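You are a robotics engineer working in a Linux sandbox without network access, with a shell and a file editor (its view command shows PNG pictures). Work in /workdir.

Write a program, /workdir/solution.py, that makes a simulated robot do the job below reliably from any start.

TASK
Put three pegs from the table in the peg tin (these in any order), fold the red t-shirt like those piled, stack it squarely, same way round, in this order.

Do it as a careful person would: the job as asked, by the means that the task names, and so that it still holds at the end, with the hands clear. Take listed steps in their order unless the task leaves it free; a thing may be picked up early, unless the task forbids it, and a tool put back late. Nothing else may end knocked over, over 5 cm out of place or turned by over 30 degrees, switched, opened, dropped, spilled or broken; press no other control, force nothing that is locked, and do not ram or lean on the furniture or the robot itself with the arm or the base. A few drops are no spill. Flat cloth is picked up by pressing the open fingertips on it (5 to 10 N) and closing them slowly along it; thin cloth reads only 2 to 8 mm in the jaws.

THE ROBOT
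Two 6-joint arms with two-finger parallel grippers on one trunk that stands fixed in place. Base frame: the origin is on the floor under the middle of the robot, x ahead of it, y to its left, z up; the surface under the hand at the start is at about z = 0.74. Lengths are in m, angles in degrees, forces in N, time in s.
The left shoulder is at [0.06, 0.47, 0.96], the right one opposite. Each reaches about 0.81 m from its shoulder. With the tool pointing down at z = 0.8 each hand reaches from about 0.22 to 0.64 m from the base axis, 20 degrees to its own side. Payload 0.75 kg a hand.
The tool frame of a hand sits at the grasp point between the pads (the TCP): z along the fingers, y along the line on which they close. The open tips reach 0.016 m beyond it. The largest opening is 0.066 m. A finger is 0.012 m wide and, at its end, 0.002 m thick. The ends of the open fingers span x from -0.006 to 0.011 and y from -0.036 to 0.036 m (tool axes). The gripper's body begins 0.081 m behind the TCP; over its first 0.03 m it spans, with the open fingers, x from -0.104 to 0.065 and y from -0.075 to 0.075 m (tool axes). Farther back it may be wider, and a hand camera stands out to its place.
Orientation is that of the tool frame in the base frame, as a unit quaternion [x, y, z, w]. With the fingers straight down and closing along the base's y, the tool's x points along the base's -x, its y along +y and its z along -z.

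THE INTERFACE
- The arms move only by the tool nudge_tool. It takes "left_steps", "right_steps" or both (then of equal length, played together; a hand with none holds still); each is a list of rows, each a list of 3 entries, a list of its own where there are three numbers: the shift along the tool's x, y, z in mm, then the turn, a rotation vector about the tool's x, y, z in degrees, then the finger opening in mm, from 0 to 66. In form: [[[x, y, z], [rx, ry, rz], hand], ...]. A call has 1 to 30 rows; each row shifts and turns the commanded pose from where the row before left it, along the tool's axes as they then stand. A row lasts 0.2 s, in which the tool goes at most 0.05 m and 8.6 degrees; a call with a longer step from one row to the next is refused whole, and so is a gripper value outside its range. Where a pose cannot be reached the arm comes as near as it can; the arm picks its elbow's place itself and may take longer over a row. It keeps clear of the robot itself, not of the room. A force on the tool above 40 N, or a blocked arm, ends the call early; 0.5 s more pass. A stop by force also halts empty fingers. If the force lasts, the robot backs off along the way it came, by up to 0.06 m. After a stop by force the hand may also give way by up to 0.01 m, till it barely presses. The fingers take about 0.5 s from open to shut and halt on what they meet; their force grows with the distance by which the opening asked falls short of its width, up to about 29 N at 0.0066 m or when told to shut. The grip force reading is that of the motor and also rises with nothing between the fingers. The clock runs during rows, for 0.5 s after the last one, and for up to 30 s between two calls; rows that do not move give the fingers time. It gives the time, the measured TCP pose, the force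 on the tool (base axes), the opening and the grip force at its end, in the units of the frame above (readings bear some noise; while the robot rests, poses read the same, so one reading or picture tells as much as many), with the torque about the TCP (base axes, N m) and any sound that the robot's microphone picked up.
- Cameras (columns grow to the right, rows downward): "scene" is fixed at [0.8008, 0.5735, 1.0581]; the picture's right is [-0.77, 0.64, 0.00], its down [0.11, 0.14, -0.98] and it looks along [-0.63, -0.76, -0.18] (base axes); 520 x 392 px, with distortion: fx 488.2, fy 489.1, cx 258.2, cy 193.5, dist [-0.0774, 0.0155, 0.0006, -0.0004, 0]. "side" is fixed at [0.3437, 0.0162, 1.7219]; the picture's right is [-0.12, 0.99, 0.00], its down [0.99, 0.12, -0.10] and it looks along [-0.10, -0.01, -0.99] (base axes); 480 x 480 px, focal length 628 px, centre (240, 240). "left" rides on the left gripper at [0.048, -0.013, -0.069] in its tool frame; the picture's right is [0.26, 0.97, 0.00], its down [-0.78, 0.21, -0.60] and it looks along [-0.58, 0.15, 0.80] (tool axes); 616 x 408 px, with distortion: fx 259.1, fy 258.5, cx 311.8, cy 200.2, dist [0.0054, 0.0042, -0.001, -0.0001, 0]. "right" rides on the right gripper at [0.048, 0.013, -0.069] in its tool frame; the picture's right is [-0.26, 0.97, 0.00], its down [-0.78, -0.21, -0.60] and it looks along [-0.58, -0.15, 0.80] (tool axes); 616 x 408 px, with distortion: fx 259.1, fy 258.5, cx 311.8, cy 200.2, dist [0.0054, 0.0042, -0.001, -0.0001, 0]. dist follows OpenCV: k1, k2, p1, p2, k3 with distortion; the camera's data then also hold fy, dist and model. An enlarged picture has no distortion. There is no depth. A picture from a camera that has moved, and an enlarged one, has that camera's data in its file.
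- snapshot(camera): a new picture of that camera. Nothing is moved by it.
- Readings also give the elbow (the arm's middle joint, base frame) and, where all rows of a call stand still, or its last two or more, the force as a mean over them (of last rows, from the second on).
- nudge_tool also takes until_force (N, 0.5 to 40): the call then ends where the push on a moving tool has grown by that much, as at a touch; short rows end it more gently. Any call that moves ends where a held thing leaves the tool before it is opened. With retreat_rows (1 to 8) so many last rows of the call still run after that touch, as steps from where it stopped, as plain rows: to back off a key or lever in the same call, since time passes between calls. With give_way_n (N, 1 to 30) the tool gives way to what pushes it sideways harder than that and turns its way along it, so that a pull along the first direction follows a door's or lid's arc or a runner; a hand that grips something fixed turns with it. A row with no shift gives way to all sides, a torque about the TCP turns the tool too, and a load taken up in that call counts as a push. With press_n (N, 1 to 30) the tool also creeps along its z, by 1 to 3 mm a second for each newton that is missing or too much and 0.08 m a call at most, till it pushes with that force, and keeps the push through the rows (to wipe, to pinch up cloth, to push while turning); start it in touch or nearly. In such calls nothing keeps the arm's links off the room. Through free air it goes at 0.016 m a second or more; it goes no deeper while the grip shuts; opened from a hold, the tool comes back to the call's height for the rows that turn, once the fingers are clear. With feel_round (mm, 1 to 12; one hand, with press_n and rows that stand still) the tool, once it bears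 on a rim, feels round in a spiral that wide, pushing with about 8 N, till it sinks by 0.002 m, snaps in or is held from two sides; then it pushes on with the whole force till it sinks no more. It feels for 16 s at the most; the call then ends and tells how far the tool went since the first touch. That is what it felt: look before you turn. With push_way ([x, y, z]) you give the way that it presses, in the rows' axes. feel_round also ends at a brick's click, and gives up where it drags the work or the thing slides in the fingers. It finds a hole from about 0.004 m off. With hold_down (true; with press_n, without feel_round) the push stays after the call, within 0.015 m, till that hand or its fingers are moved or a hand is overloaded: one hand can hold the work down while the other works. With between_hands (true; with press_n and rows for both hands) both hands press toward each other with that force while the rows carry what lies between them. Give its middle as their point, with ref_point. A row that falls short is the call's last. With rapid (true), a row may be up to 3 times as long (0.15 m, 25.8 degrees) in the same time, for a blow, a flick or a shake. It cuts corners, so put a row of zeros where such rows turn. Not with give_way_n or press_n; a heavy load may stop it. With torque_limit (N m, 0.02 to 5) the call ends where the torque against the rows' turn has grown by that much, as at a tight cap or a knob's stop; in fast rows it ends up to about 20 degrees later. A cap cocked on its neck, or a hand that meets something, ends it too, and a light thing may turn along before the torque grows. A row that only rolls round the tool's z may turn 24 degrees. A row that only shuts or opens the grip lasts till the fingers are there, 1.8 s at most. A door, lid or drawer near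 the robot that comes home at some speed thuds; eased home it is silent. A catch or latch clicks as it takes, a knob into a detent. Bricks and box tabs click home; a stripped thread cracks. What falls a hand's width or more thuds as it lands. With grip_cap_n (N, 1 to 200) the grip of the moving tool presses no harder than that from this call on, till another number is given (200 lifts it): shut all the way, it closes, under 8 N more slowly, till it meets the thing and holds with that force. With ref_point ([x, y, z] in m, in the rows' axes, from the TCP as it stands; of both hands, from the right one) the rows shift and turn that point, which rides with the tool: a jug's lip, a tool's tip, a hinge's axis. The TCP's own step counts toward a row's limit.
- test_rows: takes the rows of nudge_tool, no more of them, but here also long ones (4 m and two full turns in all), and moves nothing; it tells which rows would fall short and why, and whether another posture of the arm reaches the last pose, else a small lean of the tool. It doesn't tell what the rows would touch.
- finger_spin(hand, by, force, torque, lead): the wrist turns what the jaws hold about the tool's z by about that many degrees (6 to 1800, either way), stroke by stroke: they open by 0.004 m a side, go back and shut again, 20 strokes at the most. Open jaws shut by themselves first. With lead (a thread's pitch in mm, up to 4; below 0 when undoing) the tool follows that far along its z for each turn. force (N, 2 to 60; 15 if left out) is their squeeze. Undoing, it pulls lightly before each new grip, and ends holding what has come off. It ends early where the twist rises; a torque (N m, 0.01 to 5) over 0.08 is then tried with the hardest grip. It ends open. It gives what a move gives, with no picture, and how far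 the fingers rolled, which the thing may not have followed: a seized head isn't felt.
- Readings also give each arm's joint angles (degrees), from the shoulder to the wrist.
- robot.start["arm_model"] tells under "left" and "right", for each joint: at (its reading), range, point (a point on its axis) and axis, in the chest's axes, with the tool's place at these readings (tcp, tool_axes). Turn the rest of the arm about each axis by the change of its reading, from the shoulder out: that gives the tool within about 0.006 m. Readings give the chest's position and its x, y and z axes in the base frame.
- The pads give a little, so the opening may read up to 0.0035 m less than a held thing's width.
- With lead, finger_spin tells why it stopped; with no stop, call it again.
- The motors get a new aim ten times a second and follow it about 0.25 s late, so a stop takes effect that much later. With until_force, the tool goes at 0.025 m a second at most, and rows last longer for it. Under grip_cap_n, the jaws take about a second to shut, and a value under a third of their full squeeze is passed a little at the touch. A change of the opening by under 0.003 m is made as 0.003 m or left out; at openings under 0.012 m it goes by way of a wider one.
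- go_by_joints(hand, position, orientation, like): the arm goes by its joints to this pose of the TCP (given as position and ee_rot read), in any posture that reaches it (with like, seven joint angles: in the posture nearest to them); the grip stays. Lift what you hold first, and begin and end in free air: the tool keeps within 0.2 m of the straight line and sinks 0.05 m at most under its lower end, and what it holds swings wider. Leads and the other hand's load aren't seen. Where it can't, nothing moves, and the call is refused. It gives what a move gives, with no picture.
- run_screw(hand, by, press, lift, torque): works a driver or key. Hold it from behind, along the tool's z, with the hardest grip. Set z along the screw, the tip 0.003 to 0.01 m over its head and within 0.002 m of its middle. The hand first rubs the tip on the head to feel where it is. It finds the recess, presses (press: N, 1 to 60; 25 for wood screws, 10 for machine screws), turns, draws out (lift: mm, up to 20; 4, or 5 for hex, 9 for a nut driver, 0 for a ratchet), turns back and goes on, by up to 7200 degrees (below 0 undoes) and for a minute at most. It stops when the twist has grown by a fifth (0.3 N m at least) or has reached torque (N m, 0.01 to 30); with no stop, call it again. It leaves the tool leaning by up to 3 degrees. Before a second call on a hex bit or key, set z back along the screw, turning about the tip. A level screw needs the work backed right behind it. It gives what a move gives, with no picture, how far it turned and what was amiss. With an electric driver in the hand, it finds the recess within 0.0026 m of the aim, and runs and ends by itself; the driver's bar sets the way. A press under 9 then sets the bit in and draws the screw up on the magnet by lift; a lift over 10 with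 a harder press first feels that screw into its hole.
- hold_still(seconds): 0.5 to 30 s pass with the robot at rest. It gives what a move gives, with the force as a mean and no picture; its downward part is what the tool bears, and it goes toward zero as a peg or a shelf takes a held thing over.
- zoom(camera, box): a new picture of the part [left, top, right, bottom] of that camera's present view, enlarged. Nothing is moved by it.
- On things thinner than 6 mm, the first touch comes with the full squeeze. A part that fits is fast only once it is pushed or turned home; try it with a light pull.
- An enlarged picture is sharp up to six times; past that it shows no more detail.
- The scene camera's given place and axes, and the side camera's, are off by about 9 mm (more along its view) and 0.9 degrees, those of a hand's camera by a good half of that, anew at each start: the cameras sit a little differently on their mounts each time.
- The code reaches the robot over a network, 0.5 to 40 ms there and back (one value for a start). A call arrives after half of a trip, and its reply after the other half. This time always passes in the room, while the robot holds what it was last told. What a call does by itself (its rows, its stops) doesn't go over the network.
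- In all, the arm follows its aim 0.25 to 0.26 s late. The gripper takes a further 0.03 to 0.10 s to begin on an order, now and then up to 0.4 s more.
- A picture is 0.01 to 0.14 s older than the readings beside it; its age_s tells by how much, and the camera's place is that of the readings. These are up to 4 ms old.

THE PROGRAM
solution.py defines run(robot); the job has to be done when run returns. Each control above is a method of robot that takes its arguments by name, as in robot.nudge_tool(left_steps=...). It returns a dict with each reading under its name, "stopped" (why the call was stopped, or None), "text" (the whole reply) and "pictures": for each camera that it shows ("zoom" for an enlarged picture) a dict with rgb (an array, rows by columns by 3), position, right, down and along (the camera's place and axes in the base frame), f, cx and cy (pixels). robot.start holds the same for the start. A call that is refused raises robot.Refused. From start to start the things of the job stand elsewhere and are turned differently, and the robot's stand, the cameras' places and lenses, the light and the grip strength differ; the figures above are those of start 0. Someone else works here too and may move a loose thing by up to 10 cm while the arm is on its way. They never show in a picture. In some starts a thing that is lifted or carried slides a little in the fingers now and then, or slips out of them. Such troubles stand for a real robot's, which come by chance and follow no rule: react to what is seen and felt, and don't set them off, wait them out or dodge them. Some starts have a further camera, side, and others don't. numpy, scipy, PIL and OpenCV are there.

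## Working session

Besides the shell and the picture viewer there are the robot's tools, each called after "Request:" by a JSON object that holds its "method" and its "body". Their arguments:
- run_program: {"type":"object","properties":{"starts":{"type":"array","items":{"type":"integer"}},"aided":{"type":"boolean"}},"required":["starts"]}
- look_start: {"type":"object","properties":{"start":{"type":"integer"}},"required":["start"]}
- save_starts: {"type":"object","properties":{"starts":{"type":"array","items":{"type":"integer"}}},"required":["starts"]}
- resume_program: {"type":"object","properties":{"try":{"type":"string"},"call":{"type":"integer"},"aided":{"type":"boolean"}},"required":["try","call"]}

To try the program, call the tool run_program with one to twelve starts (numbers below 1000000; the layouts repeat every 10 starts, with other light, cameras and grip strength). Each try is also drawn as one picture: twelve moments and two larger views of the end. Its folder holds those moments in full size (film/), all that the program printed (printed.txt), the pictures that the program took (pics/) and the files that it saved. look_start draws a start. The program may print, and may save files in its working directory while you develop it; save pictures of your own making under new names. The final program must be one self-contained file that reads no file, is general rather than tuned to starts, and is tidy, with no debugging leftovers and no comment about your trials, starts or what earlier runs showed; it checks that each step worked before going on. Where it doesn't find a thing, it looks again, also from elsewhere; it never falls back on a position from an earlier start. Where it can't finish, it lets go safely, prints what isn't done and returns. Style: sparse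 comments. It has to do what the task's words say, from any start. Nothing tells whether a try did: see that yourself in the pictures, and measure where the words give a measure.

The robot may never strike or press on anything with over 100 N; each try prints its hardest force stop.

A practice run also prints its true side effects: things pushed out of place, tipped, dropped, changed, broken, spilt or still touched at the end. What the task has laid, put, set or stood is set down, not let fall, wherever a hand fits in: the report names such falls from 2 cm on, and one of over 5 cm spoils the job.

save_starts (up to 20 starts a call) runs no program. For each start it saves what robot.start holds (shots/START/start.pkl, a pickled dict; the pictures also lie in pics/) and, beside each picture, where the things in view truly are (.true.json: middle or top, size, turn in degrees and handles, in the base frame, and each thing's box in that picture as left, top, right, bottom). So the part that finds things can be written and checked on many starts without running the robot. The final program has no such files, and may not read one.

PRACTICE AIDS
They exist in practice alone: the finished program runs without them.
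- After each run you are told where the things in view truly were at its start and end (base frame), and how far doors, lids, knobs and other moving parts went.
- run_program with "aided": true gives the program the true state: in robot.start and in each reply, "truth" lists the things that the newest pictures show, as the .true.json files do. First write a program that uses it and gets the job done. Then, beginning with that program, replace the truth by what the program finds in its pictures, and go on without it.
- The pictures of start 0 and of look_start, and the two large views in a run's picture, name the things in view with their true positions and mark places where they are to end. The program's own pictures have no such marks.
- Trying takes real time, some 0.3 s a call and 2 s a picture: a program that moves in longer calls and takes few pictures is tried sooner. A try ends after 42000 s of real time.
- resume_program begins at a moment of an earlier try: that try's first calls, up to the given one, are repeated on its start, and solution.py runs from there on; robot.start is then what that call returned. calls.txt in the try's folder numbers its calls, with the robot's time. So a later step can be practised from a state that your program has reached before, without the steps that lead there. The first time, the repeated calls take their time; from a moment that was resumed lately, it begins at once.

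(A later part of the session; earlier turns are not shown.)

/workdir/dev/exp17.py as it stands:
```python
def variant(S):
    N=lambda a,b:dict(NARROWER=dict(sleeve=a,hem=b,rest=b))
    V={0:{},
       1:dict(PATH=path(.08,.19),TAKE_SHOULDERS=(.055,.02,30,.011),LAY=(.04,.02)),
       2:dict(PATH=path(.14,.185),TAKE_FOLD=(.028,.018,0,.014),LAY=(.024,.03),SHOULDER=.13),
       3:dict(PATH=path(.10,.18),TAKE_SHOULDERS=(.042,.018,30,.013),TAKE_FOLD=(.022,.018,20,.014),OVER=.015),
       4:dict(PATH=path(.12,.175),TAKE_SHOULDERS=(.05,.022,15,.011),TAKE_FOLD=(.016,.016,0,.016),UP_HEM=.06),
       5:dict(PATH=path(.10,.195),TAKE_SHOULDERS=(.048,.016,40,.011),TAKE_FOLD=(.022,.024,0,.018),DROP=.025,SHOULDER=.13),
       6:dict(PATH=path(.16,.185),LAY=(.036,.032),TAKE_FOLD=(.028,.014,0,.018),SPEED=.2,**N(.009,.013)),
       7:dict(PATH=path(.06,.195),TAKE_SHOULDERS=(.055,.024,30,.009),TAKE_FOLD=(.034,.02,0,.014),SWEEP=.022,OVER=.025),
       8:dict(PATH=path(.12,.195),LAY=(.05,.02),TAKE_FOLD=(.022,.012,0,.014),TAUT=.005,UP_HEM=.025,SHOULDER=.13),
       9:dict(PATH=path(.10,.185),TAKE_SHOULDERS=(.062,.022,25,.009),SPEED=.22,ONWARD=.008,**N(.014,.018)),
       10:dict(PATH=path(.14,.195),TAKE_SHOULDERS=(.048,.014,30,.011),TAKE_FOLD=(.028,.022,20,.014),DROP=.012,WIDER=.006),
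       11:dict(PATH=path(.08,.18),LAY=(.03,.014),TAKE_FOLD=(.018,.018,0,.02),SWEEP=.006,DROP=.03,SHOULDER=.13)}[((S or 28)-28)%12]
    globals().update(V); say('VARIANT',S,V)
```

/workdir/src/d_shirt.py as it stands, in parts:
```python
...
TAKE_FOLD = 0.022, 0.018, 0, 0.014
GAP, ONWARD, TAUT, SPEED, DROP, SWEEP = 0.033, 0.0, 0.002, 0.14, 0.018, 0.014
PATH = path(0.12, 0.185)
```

```bash
cd /workdir && (python dev/fake.py 29,34,36 > tmp/f1.txt 2>&1 &) ; python dev/fake.py 32,33,35 > tmp/f2.txt 2>&1; sleep 15; cat tmp/f1.txt tmp/f2.txt; for k in 28 29 32 33 34 35 36; do echo == $k; grep -E "PUSH|Traceback|Error" runs/fake$k/log.txt | cut -c1-170; done
```

```text
Done.
29 sim 347.2 real 62 cloth [-0.113 -0.093] [0.113 0.093] pegs in 3
Done.
34 sim 358.8 real 61 cloth [-0.113 -0.093] [0.113 0.093] pegs in 3
Done.
36 sim 347.8 real 65 cloth [-0.113 -0.093] [0.113 0.093] pegs in 3
Done.
32 sim 348.4 real 60 cloth [-0.113 -0.093] [0.113 0.093] pegs in 3
Done.
33 sim 345.0 real 60 cloth [-0.113 -0.093] [0.113 0.093] pegs in 3
Done.
35 sim 328.0 real 61 cloth [-0.113 -0.093] [0.113 0.093] pegs in 3
== 28
PUSH from [0.466, -0.401, 18.0] skew 0.0 goal [0.332, -0.008, 1.302] -> ([0.384, -0.197, 26.0] right [0.51, -0.517, 0.749, 108.0, -6.799, 20.923] [0.435, -0.288, 0.749, 1
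PUSH from [0.385, -0.198, 26.0] skew -0.888 goal [0.332, -0.008, 2.19] -> ([0.336, -0.004, 2.0] right [0.422, -0.318, 0.749, 116.0, -9.644, 19.773] [0.321, -0.109, 0.749,
PUSH from [0.336, -0.004, 2.0] skew 1.737 goal [0.332, -0.008, -0.435] -> None
PUSH from [0.336, -0.004, 2.0] skew 1.737 goal [0.466, -0.401, 16.264] -> ([0.389, -0.218, 26.0] left [0.314, 0.119, 0.749, -88.0, 0.768, -21.987] [0.328, -0.132, 0.749, 
PUSH from [0.388, -0.218, 26.0] skew -0.506 goal [0.466, -0.401, 18.506] -> ([0.46, -0.394, 18.0] right [0.34, -0.103, 0.749, -64.0, 9.644, -19.773] [0.434, -0.293, 0.749
PUSH from [0.46, -0.393, 18.0] skew 0.557 goal [0.466, -0.401, 17.444] -> None
== 29
PUSH from [0.383, -0.342, 15.914] skew 0.0 goal [0.397, -0.389, 15.914] -> ([0.397, -0.39, 15.914] right [0.349, -0.222, 0.749, -74.086, 6.032, -21.157] [0.368, -0.289, 0
PUSH from [0.397, -0.39, 15.914] skew 0.104 goal [0.397, -0.389, 15.81] -> None
PUSH from [0.397, -0.39, 15.868] skew 0.104 goal [0.336, -0.002, -0.104] -> ([0.354, -0.184, 7.868] right [0.425, -0.511, 0.749, 105.868, -6.015, 21.162] [0.362, -0.288, 
PUSH from [0.354, -0.185, 7.868] skew 1.04 goal [0.336, -0.002, -1.04] -> ([0.341, -0.006, -0.132] right [0.364, -0.309, 0.749, 97.868, -3.012, 21.793] [0.334, -0.11, 0.7
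PUSH from [0.341, -0.007, -0.132] skew 1.946 goal [0.336, -0.002, -1.946] -> None
PUSH from [0.341, -0.007, -0.132] skew 1.946 goal [0.383, -0.342, 13.968] -> ([0.351, -0.156, 7.868] left [0.333, 0.118, 0.749, -90.132, -0.051, -22.0] [0.328, -0.054, 0.
PUSH from [0.353, -0.154, 7.868] skew 0.844 goal [0.383, -0.342, 15.07] -> ([0.385, -0.342, 11.868] right [0.332, -0.032, 0.749, -82.132, 3.012, -21.793] [0.361, -0.24, 0
PUSH from [0.384, -0.339, 11.868] skew 1.28 goal [0.383, -0.342, 14.634] -> None
== 32
PUSH from [0.374, -0.488, 27.133] skew 0.0 goal [0.334, -0.001, 0.0] -> ([0.332, -0.333, 3.133] right [0.41, -0.609, 0.749, 117.133, -10.033, 19.579] [0.314, -0.439, 0.74
PUSH from [0.332, -0.334, 3.133] skew 2.613 goal [0.334, -0.001, -2.613] -> ([0.329, -0.154, -0.867] right [0.335, -0.458, 0.749, 93.133, -1.202, 21.967] [0.324, -0.258, 
PUSH from [0.328, -0.155, -0.867] skew 2.941 goal [0.334, -0.001, -2.941] -> ([0.335, -0.005, -4.867] right [0.322, -0.279, 0.749, 89.133, 0.333, 21.997] [0.322, -0.109, 
PUSH from [0.335, -0.006, -4.867] skew 3.503 goal [0.334, -0.001, -3.503] -> None
PUSH from [0.335, -0.006, -4.867] skew 3.503 goal [0.374, -0.488, 23.629] -> ([0.323, -0.236, -0.867] left [0.343, 0.118, 0.749, -94.867, -1.867, -21.921] [0.322, -0.131,
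PUSH from [0.325, -0.233, -0.867] skew 3.063 goal [0.374, -0.488, 24.069] -> ([0.374, -0.478, 23.133] right [0.312, -0.108, 0.749, -90.867, -0.333, -21.997] [0.319, -0.38
PUSH from [0.372, -0.477, 23.133] skew 1.106 goal [0.374, -0.488, 26.026] -> None
== 33
PUSH from [0.42, -0.394, -4.941] skew 0.0 goal [0.329, -0.001, 0.0] -> ([0.396, -0.195, 19.059] right [0.428, -0.519, 0.749, 85.059, 1.895, 21.918] [0.448, -0.288, 0.749,
PUSH from [0.396, -0.196, 19.059] skew -2.761 goal [0.329, -0.001, 2.761] -> ([0.368, -0.206, 19.059] right [0.534, -0.148, 0.749, 199.059, -4.726, -1.633] [0.486, -0.165
PUSH from [0.369, -0.205, 19.059] skew -2.756 goal [0.329, -0.001, 2.756] -> ([0.329, 0.001, 3.059] right [0.399, -0.326, 0.749, 109.059, -7.184, 20.794] [0.323, -0.104, 
PUSH from [0.329, -0.0, 3.059] skew -0.922 goal [0.329, -0.001, 0.922] -> None
PUSH from [0.329, -0.0, 3.059] skew -0.922 goal [0.42, -0.394, -4.02] -> ([0.379, -0.214, 23.059] left [0.308, 0.123, 0.749, -86.941, 1.174, -21.969] [0.325, -0.124, 0.74
PUSH from [0.378, -0.214, 23.059] skew -2.749 goal [0.42, -0.394, -2.193] -> ([0.413, -0.391, -0.941] right [0.349, -0.092, 0.749, -66.941, 8.617, -20.242] [0.435, -0.287
PUSH from [0.417, -0.389, -0.941] skew 0.014 goal [0.42, -0.394, -4.955] -> None
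== 34
PUSH from [0.49, -0.376, -12.864] skew 0.0 goal [0.333, -0.01, 1.736] -> ([0.314, -0.342, -8.864] right [0.633, -0.405, 0.749, 167.136, -4.875, 1.113] [0.438, -0.358, 0.7
PUSH from [0.315, -0.342, -8.864] skew -0.519 goal [0.333, -0.01, 2.255] -> ([0.333, -0.193, -4.864] right [0.3, -0.466, 0.749, 81.136, 3.39, 21.737] [0.329, -0.297, 0.74
PUSH from [0.333, -0.194, -4.864] skew -0.917 goal [0.333, -0.01, 2.653] -> ([0.336, -0.014, 3.136] right [0.33, -0.319, 0.749, 85.136, 1.865, 21.921] [0.349, -0.118, 0.7
PUSH from [0.336, -0.016, 3.136] skew -1.897 goal [0.333, -0.01, 3.632] -> None
PUSH from [0.336, -0.016, 3.136] skew -1.897 goal [0.49, -0.376, -10.967] -> ([0.386, -0.199, 27.136] left [0.31, 0.108, 0.749, -86.864, 1.203, -21.967] [0.321, -0.115, 0
PUSH from [0.385, -0.2, 27.136] skew -4.089 goal [0.49, -0.376, -8.775] -> ([0.432, -0.374, 3.136] right [0.347, -0.08, 0.749, -62.864, 10.034, -19.578] [0.447, -0.269, 0
PUSH from [0.436, -0.371, 3.136] skew -1.45 goal [0.49, -0.376, -11.414] -> ([0.495, -0.374, -8.864] right [0.289, -0.348, 0.749, 3.136, 21.967, 1.203] [0.377, -0.324, 0.
PUSH from [0.499, -0.374, -8.864] skew 0.257 goal [0.49, -0.376, -13.121] -> None
== 35
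PUSH from [0.403, -0.426, 13.074] skew 0.0 goal [0.335, -0.005, 0.909] -> ([0.359, -0.2, 9.074] right [0.429, -0.548, 0.749, 103.074, -4.977, 21.43] [0.373, -0.304, 0.749
PUSH from [0.359, -0.201, 9.074] skew 0.342 goal [0.335, -0.005, 0.567] -> ([0.342, -0.002, 1.074] right [0.373, -0.325, 0.749, 99.074, -3.47, 21.725] [0.337, -0.107, 0.7
PUSH from [0.341, -0.003, 1.074] skew 1.257 goal [0.335, -0.005, -0.347] -> None
PUSH from [0.341, -0.003, 1.074] skew 1.257 goal [0.403, -0.426, 11.817] -> ([0.36, -0.212, 9.074] left [0.333, 0.121, 0.749, -88.926, 0.412, -21.996] [0.337, -0.11, 0.74
PUSH from [0.361, -0.21, 9.074] skew 0.56 goal [0.403, -0.426, 12.514] -> ([0.401, -0.416, 13.074] right [0.338, -0.088, 0.749, -80.926, 3.47, -21.725] [0.374, -0.315, 0.
PUSH from [0.4, -0.415, 13.074] skew 0.372 goal [0.403, -0.426, 12.702] -> None
== 36
PUSH from [0.462, -0.545, 8.998] skew 0.0 goal [0.333, 0.001, -1.193] -> ([0.364, -0.178, 20.998] right [0.487, -0.667, 0.749, 98.998, -3.441, 21.729] [0.406, -0.273, 0.7
PUSH from [0.365, -0.179, 20.998] skew -0.781 goal [0.333, 0.001, -0.412] -> ([0.33, -0.002, 0.998] right [0.393, -0.301, 0.749, 110.998, -7.883, 20.539] [0.315, -0.107, 
PUSH from [0.33, -0.003, 0.998] skew 1.421 goal [0.333, 0.001, -2.614] -> None
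PUSH from [0.33, -0.003, 0.998] skew 1.421 goal [0.462, -0.545, 7.577] -> ([0.372, -0.219, 20.998] left [0.314, 0.121, 0.749, -89.002, 0.383, -21.997] [0.321, -0.127, 0.7
PUSH from [0.371, -0.218, 20.998] skew -0.544 goal [0.462, -0.545, 9.542] -> ([0.421, -0.381, 12.998] right [0.334, -0.099, 0.749, -69.002, 7.883, -20.539] [0.405, -0.277
PUSH from [0.422, -0.378, 12.998] skew 0.793 goal [0.462, -0.545, 8.205] -> ([0.46, -0.544, 12.998] right [0.394, -0.257, 0.749, -77.002, 4.948, -21.436] [0.437, -0.442, 
PUSH from [0.461, -0.542, 12.998] skew 0.849 goal [0.462, -0.545, 8.149] -> None
```

```bash
cd /workdir && sed -i 's/GAP, ONWARD, TAUT, SPEED, DROP, SWEEP = 0.033, 0.0, 0.002/GAP, ONWARD, TAUT, SPEED, DROP, SWEEP = 0.033, 0.005, 0.002/' src/d_shirt.py && sed -i 's/ONWARD=.008/ONWARD=.012/' dev/exp17.py && bash dev/build.sh dev/exp17.py && rm -rf tmp/src_017 && cp -r src tmp/src_017 && cp solution.py tmp/solution_017.py && tail -5 src/d_shirt.py
```

```text
TAKE_SHOULDERS = 0.048, 0.02, 30, 0.011
LAY = 0.03, 0.026
TAKE_FOLD = 0.022, 0.018, 0, 0.014
GAP, ONWARD, TAUT, SPEED, DROP, SWEEP = 0.033, 0.005, 0.002, 0.14, 0.018, 0.014
PATH = path(0.12, 0.185)
```

Request:
{"method": "run_program", "body": {"starts": [28,29,30,31,32,33,34,35,36,37,38,39], "aided": true}}

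```text
start 28: the program ran to its end; ended at 383 s after 333 calls; force stops 1, the hardest at 40 N; side effects: none; picture: runs/017_start28/film.png
truly, at the start (base frame, m): peg middle [0.274, -0.14, 0.748], turned -104.0 degrees; peg tin top [0.469, -0.159, 0.744], turned -123.0 degrees; peg middle [0.351, -0.148, 0.748], turned -81.0 degrees; peg middle [0.321, -0.228, 0.748], turned 4.0 degrees; red t-shirt middle [0.431, 0.138, 0.773], its own corners (two of the hem, then the upper outer ends) [[0.382, 0.057, 0.742], [0.353, 0.231, 0.745], [0.424, 0.206, 0.741], [0.435, 0.117, 0.741]], the middle of its top edge [0.446, 0.204, 0.742], 18% lying open; peg jaw middle [0.315, -0.218, 0.748], turned to -0.0 degrees (shut 0.0, open 17.0); folded yellow t-shirt middle [0.466, -0.4, 0.771], turned -72.0 degrees; peg jaw middle [0.36, -0.141, 0.748], turned to -0.0 degrees (shut 0.0, open 17.0); peg tin middle [0.469, -0.159, 0.76], turned -123.0 degrees; folded blue t-shirt middle [0.468, -0.405, 0.75], turned -74.0 degrees; peg jaw middle [0.285, -0.138, 0.748], turned to -0.0 degrees (shut 0.0, open 17.0)
truly, at the end (base frame, m): peg middle [0.482, -0.161, 0.752], turned -107.0 degrees; peg tin top [0.47, -0.158, 0.744], turned -122.0 degrees; peg middle [0.458, -0.155, 0.752], turned 71.0 degrees; peg middle [0.472, -0.174, 0.764], turned -116.0 degrees; red t-shirt middle [0.451, -0.397, 0.796], its own corners (two of the hem, then the upper outer ends) [[0.496, -0.373, 0.788], [0.481, -0.414, 0.795], [0.482, -0.429, 0.799], [0.499, -0.433, 0.804]], the middle of its top edge [0.574, -0.363, 0.78], 28% lying open; peg jaw middle [0.447, -0.157, 0.752], turned to -0.0 degrees (shut 0.0, open 17.0); peg jaw middle [0.484, -0.173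, 0.762], turned to -0.0 degrees (shut 0.0, open 17.0); peg tin middle [0.47, -0.158, 0.76], turned -122.0 degrees; peg jaw middle [0.494, -0.159, 0.752], turned to -0.0 degrees (shut 0.0, open 17.0); folded yellow t-shirt middle [0.461, -0.395, 0.771], turned -76.0 degrees; folded blue t-shirt middle [0.464, -0.39, 0.75], turned -78.0 degrees
truly, parts that move: peg jaw turns from 0 (shut) to 17 (open) degrees: -0 at the start, -0 to -0 on the way, -0 at the end; peg jaw turns from 0 (shut) to 17 (open) degrees: -0 at the start, -0 to -0 on the way, -0 at the end; peg jaw turns from 0 (shut) to 17 (open) degrees: -0 at the start, -0 to -0 on the way, -0 at the end; peg jaw turns from 0 (shut) to 17 (open) degrees: -0 at the start, -0 to -0 on the way, -0 at the end; peg jaw turns from 0 (shut) to 17 (open) degrees: -0 at the start, -0 to -0 on the way, -0 at the end; peg jaw turns from 0 (shut) to 17 (open) degrees: -0 at the start, -0 to -0 on the way, -0 at the end; peg jaw turns from 0 (shut) to 17 (open) degrees: -0 at the start, -0 to -0 on the way, -0 at the end; peg jaw turns from 0 (shut) to 17 (open) degrees: -0 at the start, -0 to -0 on the way, -0 at the end
Done.

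start 29: the program ran to its end; ended at 454 s after 363 calls; force stops 0; side effects: peg tin was pushed out of place; picture: runs/017_start29/film.png
truly, at the start (base frame, m): peg middle [0.327, -0.089, 0.748], turned -74.0 degrees; peg tin top [0.663, -0.11, 0.744], turned -9.0 degrees; peg middle [0.291, -0.192, 0.748], turned 178.0 degrees; peg middle [0.262, -0.116, 0.748], turned -90.0 degrees; red t-shirt middle [0.348, 0.241, 0.773], its own corners (two of the hem, then the upper outer ends) [[0.323, 0.15, 0.742], [0.247, 0.31, 0.745], [0.322, 0.305, 0.741], [0.357, 0.222, 0.741]], the middle of its top edge [0.344, 0.308, 0.742], 18% lying open; peg jaw middle [0.335, -0.081, 0.748], turned to -0.0 degrees (shut 0.0, open 17.0); peg jaw middle [0.272, -0.111, 0.748], turned to -0.0 degrees (shut 0.0, open 17.0); peg jaw middle [0.296, -0.202, 0.748], turned to -0.0 degrees (shut 0.0, open 17.0); folded yellow t-shirt middle [0.383, -0.341, 0.771], turned -74.0 degrees; folded blue t-shirt middle [0.385, -0.344, 0.75], turned -76.0 degrees
truly, at the end (base frame, m): peg middle [0.636, -0.317, 0.752], turned -147.0 degrees; peg tin top [0.663, -0.32, 0.744], turned -10.0 degrees; peg middle [0.669, -0.32, 0.752], turned -146.0 degrees; peg middle [0.639, -0.313, 0.768], turned -145.0 degrees; red t-shirt middle [0.598, -0.055, 0.755], its own corners (two of the hem, then the upper outer ends) [[0.58, 0.097, 0.747], [0.575, 0.114, 0.742], [0.479, -0.142, 0.742], [0.661, -0.124, 0.741]], the middle of its top edge [0.573, -0.142, 0.746], 41% lying open; folded yellow t-shirt middle [0.386, -0.348, 0.771], turned -71.0 degrees; folded blue t-shirt middle [0.387, -0.349, 0.75], turned -72.0 degrees
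truly, parts that move: peg jaw turns from 0 (shut) to 17 (open) degrees: -0 at the start, -0 to -0 on the way, -0 at the end; peg jaw turns from 0 (shut) to 17 (open) degrees: -0 at the start, -0 to -0 on the way, -0 at the end; peg jaw turns from 0 (shut) to 17 (open) degrees: -0 at the start, -0 to -0 on the way, -0 at the end; peg jaw turns from 0 (shut) to 17 (open) degrees: -0 at the start, -0 to -0 on the way, -0 at the end; peg jaw turns from 0 (shut) to 17 (open) degrees: -0 at the start, -0 to -0 on the way, -0 at the end; peg jaw turns from 0 (shut) to 17 (open) degrees: -0 at the start, -0 to -0 on the way, -0 at the end; peg jaw turns from 0 (shut) to 17 (open) degrees: -0 at the start, -0 to -0 on the way, -0 at the end; peg jaw turns from 0 (shut) to 17 (open) degrees: -0 at the start, -0 to -0 on the way, -0 at the end
Stopped: the shirt couldn't be laid out flat.
Not done: shirt folded, shirt stacked, tin back in its place.

start 30: the program ran to its end; ended at 421 s after 353 calls; force stops 0; side effects: none; picture: runs/017_start30/film.png
truly, at the start (base frame, m): peg middle [0.299, -0.151, 0.748], turned 75.0 degrees; peg tin top [0.486, -0.113, 0.744], turned 148.0 degrees; peg middle [0.39, -0.256, 0.748], turned -13.0 degrees; peg middle [0.368, -0.158, 0.748], turned -94.0 degrees; red t-shirt middle [0.431, 0.148, 0.773], its own corners (two of the hem, then the upper outer ends) [[0.406, 0.057, 0.742], [0.33, 0.216, 0.745], [0.404, 0.212, 0.741], [0.44, 0.129, 0.741]], the middle of its top edge [0.426, 0.215, 0.742], 18% lying open; peg jaw middle [0.387, -0.245, 0.748], turned to -0.0 degrees (shut 0.0, open 17.0); peg jaw middle [0.379, -0.153, 0.748], turned to -0.0 degrees (shut 0.0, open 17.0); folded yellow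 t-shirt middle [0.38, -0.444, 0.771], turned -89.0 degrees; peg jaw middle [0.288, -0.153, 0.748], turned to -0.0 degrees (shut 0.0, open 17.0); folded blue t-shirt middle [0.38, -0.453, 0.75], turned -92.0 degrees; peg tin middle [0.486, -0.113, 0.76], turned 148.0 degrees
truly, at the end (base frame, m): peg middle [0.507, -0.101, 0.752], turned 137.0 degrees; peg tin top [0.49, -0.116, 0.744], turned 148.0 degrees; peg middle [0.475, -0.129, 0.752], turned -44.0 degrees; peg middle [0.487, -0.099, 0.768], turned -49.0 degrees; red t-shirt middle [0.366, -0.435, 0.797], its own corners (two of the hem, then the upper outer ends) [[0.418, -0.418, 0.789], [0.419, -0.439, 0.8], [0.378, -0.474, 0.79], [0.386, -0.394, 0.8]], the middle of its top edge [0.488, -0.428, 0.783], 28% lying open; peg jaw middle [0.478, -0.118, 0.752], turned to -0.0 degrees (shut 0.0, open 17.0); peg jaw middle [0.492, -0.089, 0.768], turned to -0.0 degrees (shut 0.0, open 17.0); peg tin middle [0.49, -0.116, 0.76], turned 148.0 degrees; peg jaw middle [0.503, -0.112, 0.752], turned to -0.0 degrees (shut 0.0, open 17.0); folded yellow t-shirt middle [0.382, -0.434, 0.771], turned -94.0 degrees; folded blue t-shirt middle [0.383, -0.439, 0.75], turned -96.0 degrees
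truly, parts that move: peg jaw turns from 0 (shut) to 17 (open) degrees: -0 at the start, -0 to -0 on the way, -0 at the end; peg jaw turns from 0 (shut) to 17 (open) degrees: -0 at the start, -0 to -0 on the way, -0 at the end; peg jaw turns from 0 (shut) to 17 (open) degrees: -0 at the start, -0 to -0 on the way, -0 at the end; peg jaw turns from 0 (shut) to 17 (open) degrees: -0 at the start, -0 to -0 on the way, -0 at the end; peg jaw turns from 0 (shut) to 17 (open) degrees: -0 at the start, -0 to -0 on the way, -0 at the end; peg jaw turns from 0 (shut) to 17 (open) degrees: -0 at the start, -0 to -0 on the way, -0 at the end; peg jaw turns from 0 (shut) to 17 (open) degrees: -0 at the start, -0 to -0 on the way, -0 at the end; peg jaw turns from 0 (shut) to 17 (open) degrees: -0 at the start, -0 to -0 on the way, -0 at the end
Stopped: the shirt doesn't lie squarely on the pile.
Not done: shirt stacked.

start 31: the program ran to its end; ended at 465 s after 411 calls; force stops 0; side effects: none; picture: runs/017_start31/film.png
truly, at the start (base frame, m): peg middle [0.227, -0.165, 0.748], turned -128.0 degrees; peg tin top [0.693, -0.176, 0.744], turned -46.0 degrees; peg middle [0.265, -0.265, 0.748], turned 54.0 degrees; peg middle [0.33, -0.16, 0.748], turned 71.0 degrees; red t-shirt middle [0.376, 0.122, 0.773], its own corners (two of the hem, then the upper outer ends) [[0.3, 0.064, 0.742], [0.337, 0.237, 0.745], [0.393, 0.188, 0.741], [0.371, 0.101, 0.741]], the middle of its top edge [0.413, 0.178, 0.742], 18% lying open; folded yellow t-shirt middle [0.427, -0.459, 0.771], turned -95.0 degrees; peg jaw middle [0.319, -0.162, 0.748], turned to -0.0 degrees (shut 0.0, open 17.0); peg jaw middle [0.254, -0.263, 0.748], turned to -0.0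 degrees (shut 0.0, open 17.0); folded blue t-shirt middle [0.425, -0.472, 0.75], turned -97.0 degrees; peg jaw middle [0.238, -0.168, 0.748], turned to -0.0 degrees (shut 0.0, open 17.0); peg tin middle [0.693, -0.176, 0.76], turned -46.0 degrees
truly, at the end (base frame, m): peg middle [0.673, -0.163, 0.752], turned 18.0 degrees; peg tin top [0.699, -0.18, 0.744], turned -45.0 degrees; peg middle [0.715, -0.198, 0.752], turned 17.0 degrees; peg middle [0.695, -0.173, 0.784], turned -93.0 degrees; red t-shirt middle [0.413, -0.45, 0.796], its own corners (two of the hem, then the upper outer ends) [[0.464, -0.427, 0.795], [0.465, -0.468, 0.794], [0.438, -0.472, 0.799], [0.436, -0.401, 0.801]], the middle of its top edge [0.535, -0.448, 0.783], 29% lying open; folded yellow t-shirt middle [0.428, -0.452, 0.771], turned -94.0 degrees; folded blue t-shirt middle [0.429, -0.454, 0.75], turned -96.0 degrees
truly, parts that move: peg jaw turns from 0 (shut) to 17 (open) degrees: -0 at the start, -0 to -0 on the way, -0 at the end; peg jaw turns from 0 (shut) to 17 (open) degrees: -0 at the start, -0 to -0 on the way, -0 at the end; peg jaw turns from 0 (shut) to 17 (open) degrees: -0 at the start, -0 to -0 on the way, -0 at the end; peg jaw turns from 0 (shut) to 17 (open) degrees: 7 at the start, 7 to 7 on the way, 7 at the end; peg jaw turns from 0 (shut) to 17 (open) degrees: 6.9 at the start, 6.9 to 6.9 on the way, 6.9 at the end; peg jaw turns from 0 (shut) to 17 (open) degrees: 7.2 at the start, 7.2 to 7.2 on the way, 7.2 at the end; peg jaw turns from 0 (shut) to 17 (open) degrees: 7.2 at the start, 7.2 to 7.2 on the way, 7.2 at the end; peg jaw turns from 0 (shut) to 17 (open) degrees: -0 at the start, -0 to -0 on the way, -0 at the end
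Done.

start 32: the program ran to its end; ended at 455 s after 388 calls; force stops 0; side effects: none; picture: runs/017_start32/film.png
truly, at the start (base frame, m): peg middle [0.258, -0.195, 0.748], turned -74.0 degrees; peg tin top [0.666, -0.174, 0.744], turned -2.0 degrees; peg middle [0.321, -0.187, 0.748], turned -62.0 degrees; peg middle [0.326, -0.266, 0.748], turned -165.0 degrees; red t-shirt middle [0.389, 0.129, 0.773], its own corners (two of the hem, then the upper outer ends) [[0.326, 0.058, 0.742], [0.329, 0.235, 0.745], [0.393, 0.198, 0.741], [0.389, 0.108, 0.741]], the middle of its top edge [0.415, 0.191, 0.742], 18% lying open; peg jaw middle [0.327, -0.177, 0.748], turned to -0.0 degrees (shut 0.0, open 17.0); peg jaw middle [0.267, -0.187, 0.748], turned to -0.0 degrees (shut 0.0, open 17.0); peg jaw middle [0.334, -0.275, 0.748], turned to -0.0 degrees (shut 0.0, open 17.0); folded yellow t-shirt middle [0.374, -0.487, 0.771], turned -63.0 degrees; folded blue t-shirt middle [0.377, -0.499, 0.75], turned -66.0 degrees; peg tin middle [0.666, -0.174, 0.76], turned -2.0 degrees
truly, at the end (base frame, m): peg middle [0.643, -0.187, 0.747], turned -142.0 degrees; peg tin top [0.672, -0.188, 0.744], turned -3.0 degrees; peg middle [0.645, -0.155, 0.752], turned -154.0 degrees; peg middle [0.685, -0.214, 0.752], turned 10.0 degrees; red t-shirt middle [0.375, -0.483, 0.794], its own corners (two of the hem, then the upper outer ends) [[0.426, -0.42, 0.789], [0.417, -0.485, 0.789], [0.399, -0.448, 0.786], [0.427, -0.515, 0.795]], the middle of its top edge [0.482, -0.43, 0.768], 30% lying open; folded yellow t-shirt middle [0.37, -0.482, 0.771], turned -67.0 degrees; folded blue t-shirt middle [0.371, -0.482, 0.75], turned -69.0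 degrees
truly, parts that move: peg jaw turns from 0 (shut) to 17 (open) degrees: -0 at the start, -0 to -0 on the way, -0 at the end; peg jaw turns from 0 (shut) to 17 (open) degrees: -0 at the start, -0 to -0 on the way, -0 at the end; peg jaw turns from 0 (shut) to 17 (open) degrees: -0 at the start, -0 to -0 on the way, -0 at the end; peg jaw turns from 0 (shut) to 17 (open) degrees: -0 at the start, -0 to -0 on the way, -0 at the end; peg jaw turns from 0 (shut) to 17 (open) degrees: -0 at the start, -0 to -0 on the way, -0 at the end; peg jaw turns from 0 (shut) to 17 (open) degrees: -0 at the start, -0 to -0 on the way, -0 at the end; peg jaw turns from 0 (shut) to 17 (open) degrees: -0 at the start, -0 to -0 on the way, -0 at the end; peg jaw turns from 0 (shut) to 17 (open) degrees: -0 at the start, -0 to -0 on the way, -0 at the end
Done.

start 33: the program ran to its end; ended at 372 s after 335 calls; force stops 0; side effects: none; picture: runs/017_start33/film.png
truly, at the start (base frame, m): peg middle [0.31, -0.234, 0.748], turned 17.0 degrees; peg tin top [0.441, -0.056, 0.744], turned -111.0 degrees; peg middle [0.259, -0.169, 0.748], turned -142.0 degrees; peg middle [0.325, -0.15, 0.748], turned -87.0 degrees; red t-shirt middle [0.429, 0.186, 0.773], its own corners (two of the hem, then the upper outer ends) [[0.35, 0.134, 0.742], [0.398, 0.304, 0.745], [0.451, 0.251, 0.741], [0.423, 0.165, 0.741]], the middle of its top edge [0.47, 0.239, 0.742], 18% lying open; peg jaw middle [0.302, -0.225, 0.748], turned to -0.0 degrees (shut 0.0, open 17.0); peg jaw middle [0.335, -0.144, 0.748], turned to -0.0 degrees (shut 0.0, open 17.0); peg jaw middle [0.269, -0.174, 0.748], turned to -0.0 degrees (shut 0.0, open 17.0); folded yellow t-shirt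 middle [0.42, -0.393, 0.771], turned -95.0 degrees; peg tin middle [0.441, -0.056, 0.76], turned -111.0 degrees; folded blue t-shirt middle [0.418, -0.406, 0.75], turned -98.0 degrees
truly, at the end (base frame, m): peg middle [0.46, -0.055, 0.752], turned -96.0 degrees; peg tin top [0.443, -0.056, 0.744], turned -111.0 degrees; peg middle [0.427, -0.059, 0.752], turned -95.0 degrees; peg middle [0.454, -0.058, 0.765], turned 79.0 degrees; red t-shirt middle [0.412, -0.376, 0.795], its own corners (two of the hem, then the upper outer ends) [[0.464, -0.372, 0.787], [0.449, -0.375, 0.796], [0.441, -0.404, 0.794], [0.412, -0.362, 0.797]], the middle of its top edge [0.538, -0.386, 0.785], 30% lying open; folded yellow t-shirt middle [0.421, -0.379, 0.771], turned -97.0 degrees; peg jaw middle [0.448, -0.063, 0.757], turned to -0.0 degrees (shut 0.0, open 17.0); peg jaw middle [0.438, -0.055, 0.752], turned to -0.0 degrees (shut 0.0, open 17.0); peg tin middle [0.443, -0.056, 0.76], turned -111.0 degrees; folded blue t-shirt middle [0.425, -0.384, 0.75], turned -97.0 degrees; peg jaw middle [0.471, -0.051, 0.752], turned to -0.0 degrees (shut 0.0, open 17.0)
truly, parts that move: peg jaw turns from 0 (shut) to 17 (open) degrees: -0 at the start, -0 to -0 on the way, -0 at the end; peg jaw turns from 0 (shut) to 17 (open) degrees: -0 at the start, -0 to -0 on the way, -0 at the end; peg jaw turns from 0 (shut) to 17 (open) degrees: -0 at the start, -0 to -0 on the way, -0 at the end; peg jaw turns from 0 (shut) to 17 (open) degrees: -0 at the start, -0 to -0 on the way, -0 at the end; peg jaw turns from 0 (shut) to 17 (open) degrees: -0 at the start, -0 to -0 on the way, -0 at the end; peg jaw turns from 0 (shut) to 17 (open) degrees: -0 at the start, -0 to -0 on the way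, -0 at the end; peg jaw turns from 0 (shut) to 17 (open) degrees: -0 at the start, -0 to -0 on the way, -0 at the end; peg jaw turns from 0 (shut) to 17 (open) degrees: -0 at the start, -0 to -0 on the way, -0 at the end
Stopped: the shirt doesn't lie squarely on the pile.
Not done: shirt stacked.

start 34: the program ran to its end; ended at 581 s after 514 calls; force stops 0; side effects: none; picture: runs/017_start34/film.png
truly, at the start (base frame, m): peg middle [0.351, -0.191, 0.748], turned -176.0 degrees; peg tin top [0.724, -0.215, 0.744], turned -2.0 degrees; peg middle [0.332, -0.124, 0.748], turned -69.0 degrees; peg middle [0.277, -0.195, 0.748], turned -89.0 degrees; red t-shirt middle [0.451, 0.157, 0.773], its own corners (two of the hem, then the upper outer ends) [[0.434, 0.064, 0.742], [0.344, 0.216, 0.745], [0.419, 0.218, 0.741], [0.462, 0.138, 0.741]], the middle of its top edge [0.44, 0.223, 0.742], 18% lying open; peg jaw middle [0.357, -0.201, 0.748], turned to -0.0 degrees (shut 0.0, open 17.0); peg jaw middle [0.287, -0.189, 0.748], turned to -0.0 degrees (shut 0.0, open 17.0); peg jaw middle [0.34, -0.116, 0.748], turned to -0.0 degrees (shut 0.0, open 17.0); folded yellow t-shirt middle [0.489, -0.375, 0.771], turned -103.0 degrees; folded blue t-shirt middle [0.486, -0.385, 0.75], turned -106.0 degrees
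truly, at the end (base frame, m): peg middle [0.703, -0.222, 0.752], turned -179.0 degrees; peg tin top [0.726, -0.213, 0.744], turned -3.0 degrees; peg middle [0.704, -0.195, 0.752], turned -168.0 degrees; peg middle [0.713, -0.222, 0.768], turned 177.0 degrees; red t-shirt middle [0.469, -0.363, 0.795], its own corners (two of the hem, then the upper outer ends) [[0.507, -0.319, 0.8], [0.487, -0.384, 0.795], [0.503, -0.436, 0.795], [0.5, -0.348, 0.787]], the middle of its top edge [0.597, -0.374, 0.772], 30% lying open; folded yellow t-shirt middle [0.476, -0.368, 0.771], turned -96.0 degrees; folded blue t-shirt middle [0.481, -0.375, 0.75], turned -97.0 degrees
truly, parts that move: peg jaw turns from 0 (shut) to 17 (open) degrees: -0 at the start, -0 to -0 on the way, -0 at the end; peg jaw turns from 0 (shut) to 17 (open) degrees: -0 at the start, -0 to -0 on the way, -0 at the end; peg jaw turns from 0 (shut) to 17 (open) degrees: -0 at the start, -0 to -0 on the way, -0 at the end; peg jaw turns from 0 (shut) to 17 (open) degrees: -0 at the start, -0 to -0 on the way, -0 at the end; peg jaw turns from 0 (shut) to 17 (open) degrees: -0 at the start, -0 to -0 on the way, -0 at the end; peg jaw turns from 0 (shut) to 17 (open) degrees: -0 at the start, -0 to -0 on the way, -0 at the end; peg jaw turns from 0 (shut) to 17 (open) degrees: -0 at the start, -0 to -0 on the way, -0 at the end; peg jaw turns from 0 (shut) to 17 (open) degrees: -0 at the start, -0 to -0 on the way, -0 at the end
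Done.

start 35: the program ran to its end; ended at 389 s after 345 calls; force stops 0; side effects: none; picture: runs/017_start35/film.png
truly, at the start (base frame, m): peg middle [0.357, -0.278, 0.748], turned 179.0 degrees; peg tin top [0.433, -0.059, 0.744], turned -5.0 degrees; peg middle [0.34, -0.179, 0.748], turned -92.0 degrees; peg middle [0.278, -0.142, 0.748], turned 158.0 degrees; red t-shirt middle [0.414, 0.184, 0.773], its own corners (two of the hem, then the upper outer ends) [[0.339, 0.125, 0.742], [0.373, 0.299, 0.745], [0.43, 0.251, 0.741], [0.41, 0.163, 0.741]], the middle of its top edge [0.45, 0.241, 0.742], 19% lying open; peg jaw middle [0.351, -0.174, 0.748], turned to -0.0 degrees (shut 0.0, open 17.0); peg jaw middle [0.362, -0.288, 0.748], turned to -0.0 degrees (shut 0.0, open 17.0); peg jaw middle [0.279, -0.154, 0.748], turned to -0.0 degrees (shut 0.0, open 17.0); peg tin middle [0.433, -0.059, 0.76], turned -5.0 degrees; folded yellow t-shirt middle [0.403, -0.425, 0.771], turned -77.0 degrees; folded blue t-shirt middle [0.405, -0.427, 0.75], turned -79.0 degrees
truly, at the end (base frame, m): peg middle [0.445, -0.04, 0.752], turned 167.0 degrees; peg tin top [0.438, -0.061, 0.744], turned -5.0 degrees; peg middle [0.429, -0.067, 0.752], turned 160.0 degrees; peg middle [0.431, -0.037, 0.768], turned 163.0 degrees; red t-shirt middle [0.397, -0.436, 0.795], its own corners (two of the hem, then the upper outer ends) [[0.453, -0.409, 0.789], [0.421, -0.42, 0.796], [0.41, -0.487, 0.795], [0.395, -0.431, 0.804]], the middle of its top edge [0.529, -0.425, 0.782], 29% lying open; peg jaw middle [0.433, -0.049, 0.768], turned to -0.0 degrees (shut 0.0, open 17.0); peg jaw middle [0.43, -0.078, 0.752], turned to -0.0 degrees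 (shut 0.0, open 17.0); peg tin middle [0.438, -0.061, 0.76], turned -5.0 degrees; peg jaw middle [0.448, -0.051, 0.752], turned to -0.0 degrees (shut 0.0, open 17.0); folded yellow t-shirt middle [0.408, -0.422, 0.771], turned -78.0 degrees; folded blue t-shirt middle [0.415, -0.415, 0.75], turned -79.0 degrees
truly, parts that move: peg jaw turns from 0 (shut) to 17 (open) degrees: -0 at the start, -0 to -0 on the way, -0 at the end; peg jaw turns from 0 (shut) to 17 (open) degrees: -0 at the start, -0 to -0 on the way, -0 at the end; peg jaw turns from 0 (shut) to 17 (open) degrees: -0 at the start, -0 to -0 on the way, -0 at the end; peg jaw turns from 0 (shut) to 17 (open) degrees: -0 at the start, -0 to -0 on the way, -0 at the end; peg jaw turns from 0 (shut) to 17 (open) degrees: -0 at the start, -0 to -0 on the way, -0 at the end; peg jaw turns from 0 (shut) to 17 (open) degrees: -0 at the start, -0 to -0 on the way, -0 at the end; peg jaw turns from 0 (shut) to 17 (open) degrees: -0 at the start, -0 to -0 on the way, -0 at the end; peg jaw turns from 0 (shut) to 17 (open) degrees: -0 at the start, -0 to -0 on the way, -0 at the end
Stopped: the shirt doesn't lie squarely on the pile.
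Not done: shirt stacked.

start 36: the program ran to its end; ended at 241 s after 247 calls; force stops 0; side effects: none; picture: runs/017_start36/film.png
truly, at the start (base frame, m): peg middle [0.325, -0.361, 0.748], turned -162.0 degrees; peg tin top [0.614, -0.096, 0.744], turned 93.0 degrees; peg middle [0.327, -0.242, 0.748], turned 58.0 degrees; peg middle [0.392, -0.249, 0.748], turned -69.0 degrees; red t-shirt middle [0.356, 0.101, 0.773], its own corners (two of the hem, then the upper outer ends) [[0.311, 0.018, 0.742], [0.274, 0.191, 0.745], [0.345, 0.169, 0.741], [0.361, 0.08, 0.741]], the middle of its top edge [0.368, 0.168, 0.742], 18% lying open; peg jaw middle [0.333, -0.369, 0.748], turned to -0.0 degrees (shut 0.0, open 17.0); peg jaw middle [0.315, -0.241, 0.748], turned to -0.0 degrees (shut 0.0, open 17.0); peg jaw middle [0.399, -0.241, 0.748], turned to -0.0 degrees (shut 0.0, open 17.0); peg tin middle [0.614, -0.096, 0.76], turned 93.0 degrees; folded yellow t-shirt middle [0.462, -0.544, 0.771], turned -81.0 degrees; folded blue t-shirt middle [0.464, -0.546, 0.75], turned -84.0 degrees
truly, at the end (base frame, m): peg middle [0.611, -0.119, 0.752], turned -148.0 degrees; peg tin top [0.614, -0.096, 0.744], turned 93.0 degrees; peg middle [0.599, -0.078, 0.747], turned -136.0 degrees; peg middle [0.327, -0.242, 0.748], turned 58.0 degrees; red t-shirt middle [0.356, 0.101, 0.773], its own corners (two of the hem, then the upper outer ends) [[0.311, 0.018, 0.742], [0.274, 0.191, 0.745], [0.345, 0.169, 0.741], [0.361, 0.08, 0.741]], the middle of its top edge [0.368, 0.168, 0.742], 18% lying open; peg jaw middle [0.315, -0.241, 0.748], turned to -0.0 degrees (shut 0.0, open 17.0)
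truly, parts that move: peg jaw turns from 0 (shut) to 17 (open) degrees: -0 at the start, -0 to -0 on the way, -0 at the end; peg jaw turns from 0 (shut) to 17 (open) degrees: -0 at the start, -0 to -0 on the way, -0 at the end; peg jaw turns from 0 (shut) to 17 (open) degrees: -0 at the start, -0 to -0 on the way, -0 at the end; peg jaw turns from 0 (shut) to 17 (open) degrees: -0 at the start, -0 to -0 on the way, -0 at the end; peg jaw turns from 0 (shut) to 17 (open) degrees: -0 at the start, -0 to -0 on the way, -0 at the end; peg jaw turns from 0 (shut) to 17 (open) degrees: -0 at the start, -0 to -0 on the way, -0 at the end; peg jaw turns from 0 (shut) to 17 (open) degrees: -0 at the start, -0 to -0 on the way, -0 at the end; peg jaw turns from 0 (shut) to 17 (open) degrees: -0 at the start, -0 to -0 on the way, -0 at the end
Stopped: a peg couldn't be taken.
Not done: pegs in the tin, shirt folded, shirt stacked.

start 37: the program ran to its end; ended at 231 s after 261 calls; force stops 0; side effects: none; picture: runs/017_start37/film.png
truly, at the start (base frame, m): peg middle [0.293, -0.2, 0.748], turned 14.0 degrees; peg tin top [0.431, -0.156, 0.744], turned -21.0 degrees; peg middle [0.236, -0.09, 0.748], turned -97.0 degrees; peg middle [0.222, -0.21, 0.748], turned 102.0 degrees; red t-shirt middle [0.294, 0.139, 0.773], its own corners (two of the hem, then the upper outer ends) [[0.264, 0.049, 0.742], [0.198, 0.213, 0.745], [0.272, 0.204, 0.741], [0.303, 0.119, 0.741]], the middle of its top edge [0.294, 0.206, 0.742], 18% lying open; folded yellow t-shirt middle [0.37, -0.381, 0.771], turned -79.0 degrees; folded blue t-shirt middle [0.372, -0.383, 0.75], turned -82.0 degrees; peg tin middle [0.431, -0.156, 0.76], turned -21.0 degrees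; peg jaw middle [0.286, -0.191, 0.748], turned to -0.0 degrees (shut 0.0, open 17.0); peg jaw middle [0.247, -0.086, 0.748], turned to -0.0 degrees (shut 0.0, open 17.0); peg jaw middle [0.213, -0.217, 0.748], turned to -0.0 degrees (shut 0.0, open 17.0)
truly, at the end (base frame, m): peg middle [0.439, -0.144, 0.752], turned -36.0 degrees; peg tin top [0.431, -0.156, 0.744], turned -21.0 degrees; peg middle [0.419, -0.159, 0.752], turned 149.0 degrees; peg middle [0.203, -0.214, 0.748], turned 111.0 degrees; red t-shirt middle [0.294, 0.139, 0.773], its own corners (two of the hem, then the upper outer ends) [[0.264, 0.049, 0.742], [0.198, 0.213, 0.745], [0.272, 0.204, 0.741], [0.303, 0.119, 0.741]], the middle of its top edge [0.294, 0.206, 0.742], 18% lying open; peg jaw middle [0.418, -0.171, 0.752], turned to -0.0 degrees (shut 0.0, open 17.0); peg jaw middle [0.195, -0.223, 0.748], turned to -0.0 degrees (shut 0.0, open 17.0); peg tin middle [0.431, -0.156, 0.76], turned -21.0 degrees; peg jaw middle [0.441, -0.132, 0.752], turned to -0.0 degrees (shut 0.0, open 17.0); folded yellow t-shirt middle [0.37, -0.381, 0.771], turned -79.0 degrees; folded blue t-shirt middle [0.372, -0.383, 0.75], turned -82.0 degrees
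truly, parts that move: peg jaw turns from 0 (shut) to 17 (open) degrees: -0 at the start, -0 to -0 on the way, -0 at the end; peg jaw turns from 0 (shut) to 17 (open) degrees: -0 at the start, -0 to -0 on the way, -0 at the end; peg jaw turns from 0 (shut) to 17 (open) degrees: -0 at the start, -0 to -0 on the way, -0 at the end; peg jaw turns from 0 (shut) to 17 (open) degrees: -0 at the start, -0 to -0 on the way, -0 at the end; peg jaw turns from 0 (shut) to 17 (open) degrees: -0 at the start, -0 to -0 on the way, -0 at the end; peg jaw turns from 0 (shut) to 17 (open) degrees: -0 at the start, -0 to -0 on the way, -0 at the end; peg jaw turns from 0 (shut) to 17 (open) degrees: -0 at the start, -0 to -0 on the way, -0 at the end; peg jaw turns from 0 (shut) to 17 (open) degrees: -0 at the start, -0 to -0 on the way, -0 at the end
Stopped: a peg couldn't be taken.
Not done: pegs in the tin, shirt folded, shirt stacked.

start 38: the program ran to its end; ended at 372 s after 333 calls; force stops 0; side effects: none; picture: runs/017_start38/film.png
truly, at the start (base frame, m): peg middle [0.274, -0.14, 0.748], turned -104.0 degrees; peg tin top [0.469, -0.159, 0.744], turned -123.0 degrees; peg middle [0.351, -0.148, 0.748], turned -81.0 degrees; peg middle [0.321, -0.228, 0.748], turned 4.0 degrees; red t-shirt middle [0.431, 0.138, 0.773], its own corners (two of the hem, then the upper outer ends) [[0.382, 0.057, 0.742], [0.354, 0.231, 0.745], [0.424, 0.206, 0.741], [0.435, 0.117, 0.741]], the middle of its top edge [0.446, 0.204, 0.742], 18% lying open; peg jaw middle [0.315, -0.218, 0.748], turned to -0.0 degrees (shut 0.0, open 17.0); peg jaw middle [0.36, -0.141, 0.748], turned to -0.0 degrees (shut 0.0, open 17.0); peg tin middle [0.469, -0.159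, 0.76], turned -123.0 degrees; peg jaw middle [0.285, -0.138, 0.748], turned to -0.0 degrees (shut 0.0, open 17.0); folded yellow t-shirt middle [0.466, -0.4, 0.771], turned -72.0 degrees; folded blue t-shirt middle [0.468, -0.405, 0.75], turned -74.0 degrees
truly, at the end (base frame, m): peg middle [0.489, -0.157, 0.752], turned -110.0 degrees; peg tin top [0.479, -0.157, 0.744], turned -123.0 degrees; peg middle [0.468, -0.149, 0.752], turned 74.0 degrees; peg middle [0.483, -0.17, 0.768], turned -111.0 degrees; red t-shirt middle [0.452, -0.392, 0.795], its own corners (two of the hem, then the upper outer ends) [[0.477, -0.379, 0.79], [0.49, -0.395, 0.795], [0.493, -0.417, 0.796], [0.469, -0.301, 0.788]], the middle of its top edge [0.58, -0.36, 0.78], 29% lying open; peg jaw middle [0.457, -0.151, 0.752], turned to -0.0 degrees (shut 0.0, open 17.0); peg jaw middle [0.494, -0.169, 0.768], turned to -0.0 degrees (shut 0.0, open 17.0); peg tin middle [0.479, -0.157, 0.76], turned -123.0 degrees; peg jaw middle [0.5, -0.155, 0.752], turned to -0.0 degrees (shut 0.0, open 17.0); folded yellow t-shirt middle [0.465, -0.387, 0.771], turned -72.0 degrees; folded blue t-shirt middle [0.469, -0.384, 0.75], turned -74.0 degrees
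truly, parts that move: peg jaw turns from 0 (shut) to 17 (open) degrees: -0 at the start, -0 to -0 on the way, -0 at the end; peg jaw turns from 0 (shut) to 17 (open) degrees: -0 at the start, -0 to -0 on the way, -0 at the end; peg jaw turns from 0 (shut) to 17 (open) degrees: -0 at the start, -0 to -0 on the way, -0 at the end; peg jaw turns from 0 (shut) to 17 (open) degrees: -0 at the start, -0 to -0 on the way, -0 at the end; peg jaw turns from 0 (shut) to 17 (open) degrees: -0 at the start, -0 to -0 on the way, -0 at the end; peg jaw turns from 0 (shut) to 17 (open) degrees: -0 at the start, -0 to -0 on the way, -0 at the end; peg jaw turns from 0 (shut) to 17 (open) degrees: -0 at the start, -0 to -0 on the way, -0 at the end; peg jaw turns from 0 (shut) to 17 (open) degrees: -0 at the start, -0 to -0 on the way, -0 at the end
Done.

start 39: the program ran to its end; ended at 428 s after 366 calls; force stops 0; side effects: none; picture: runs/017_start39/film.png
truly, at the start (base frame, m): peg middle [0.327, -0.089, 0.748], turned -74.0 degrees; peg tin top [0.663, -0.11, 0.744], turned -9.0 degrees; peg middle [0.291, -0.192, 0.748], turned 178.0 degrees; peg middle [0.262, -0.116, 0.748], turned -90.0 degrees; red t-shirt middle [0.348, 0.241, 0.773], its own corners (two of the hem, then the upper outer ends) [[0.323, 0.15, 0.742], [0.247, 0.31, 0.745], [0.322, 0.305, 0.741], [0.357, 0.222, 0.741]], the middle of its top edge [0.344, 0.308, 0.742], 18% lying open; peg jaw middle [0.272, -0.111, 0.748], turned to -0.0 degrees (shut 0.0, open 17.0); peg jaw middle [0.335, -0.081, 0.748], turned to -0.0 degrees (shut 0.0, open 17.0); peg jaw middle [0.296, -0.202, 0.748], turned to -0.0 degrees (shut 0.0, open 17.0); folded yellow t-shirt middle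 [0.383, -0.341, 0.771], turned -74.0 degrees; folded blue t-shirt middle [0.385, -0.344, 0.75], turned -76.0 degrees
truly, at the end (base frame, m): peg middle [0.638, -0.115, 0.752], turned -142.0 degrees; peg tin top [0.664, -0.117, 0.744], turned -10.0 degrees; peg middle [0.674, -0.117, 0.752], turned -146.0 degrees; peg middle [0.635, -0.108, 0.761], turned -141.0 degrees; red t-shirt middle [0.383, -0.338, 0.796], its own corners (two of the hem, then the upper outer ends) [[0.431, -0.318, 0.789], [0.427, -0.319, 0.794], [0.419, -0.383, 0.797], [0.388, -0.33, 0.794]], the middle of its top edge [0.507, -0.321, 0.776], 28% lying open; folded yellow t-shirt middle [0.387, -0.331, 0.771], turned -79.0 degrees; folded blue t-shirt middle [0.394, -0.325, 0.75], turned -80.0 degrees
truly, parts that move: peg jaw turns from 0 (shut) to 17 (open) degrees: -0 at the start, -0 to -0 on the way, -0 at the end; peg jaw turns from 0 (shut) to 17 (open) degrees: -0 at the start, -0 to -0 on the way, -0 at the end; peg jaw turns from 0 (shut) to 17 (open) degrees: -0 at the start, -0 to -0 on the way, -0 at the end; peg jaw turns from 0 (shut) to 17 (open) degrees: -0 at the start, -0 to -0 on the way, -0 at the end; peg jaw turns from 0 (shut) to 17 (open) degrees: -0 at the start, -0 to -0 on the way, -0 at the end; peg jaw turns from 0 (shut) to 17 (open) degrees: -0 at the start, -0 to -0 on the way, -0 at the end; peg jaw turns from 0 (shut) to 17 (open) degrees: -0 at the start, -0 to -0 on the way, -0 at the end; peg jaw turns from 0 (shut) to 17 (open) degrees: -0 at the start, -0 to -0 on the way, -0 at the end
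Done.
```

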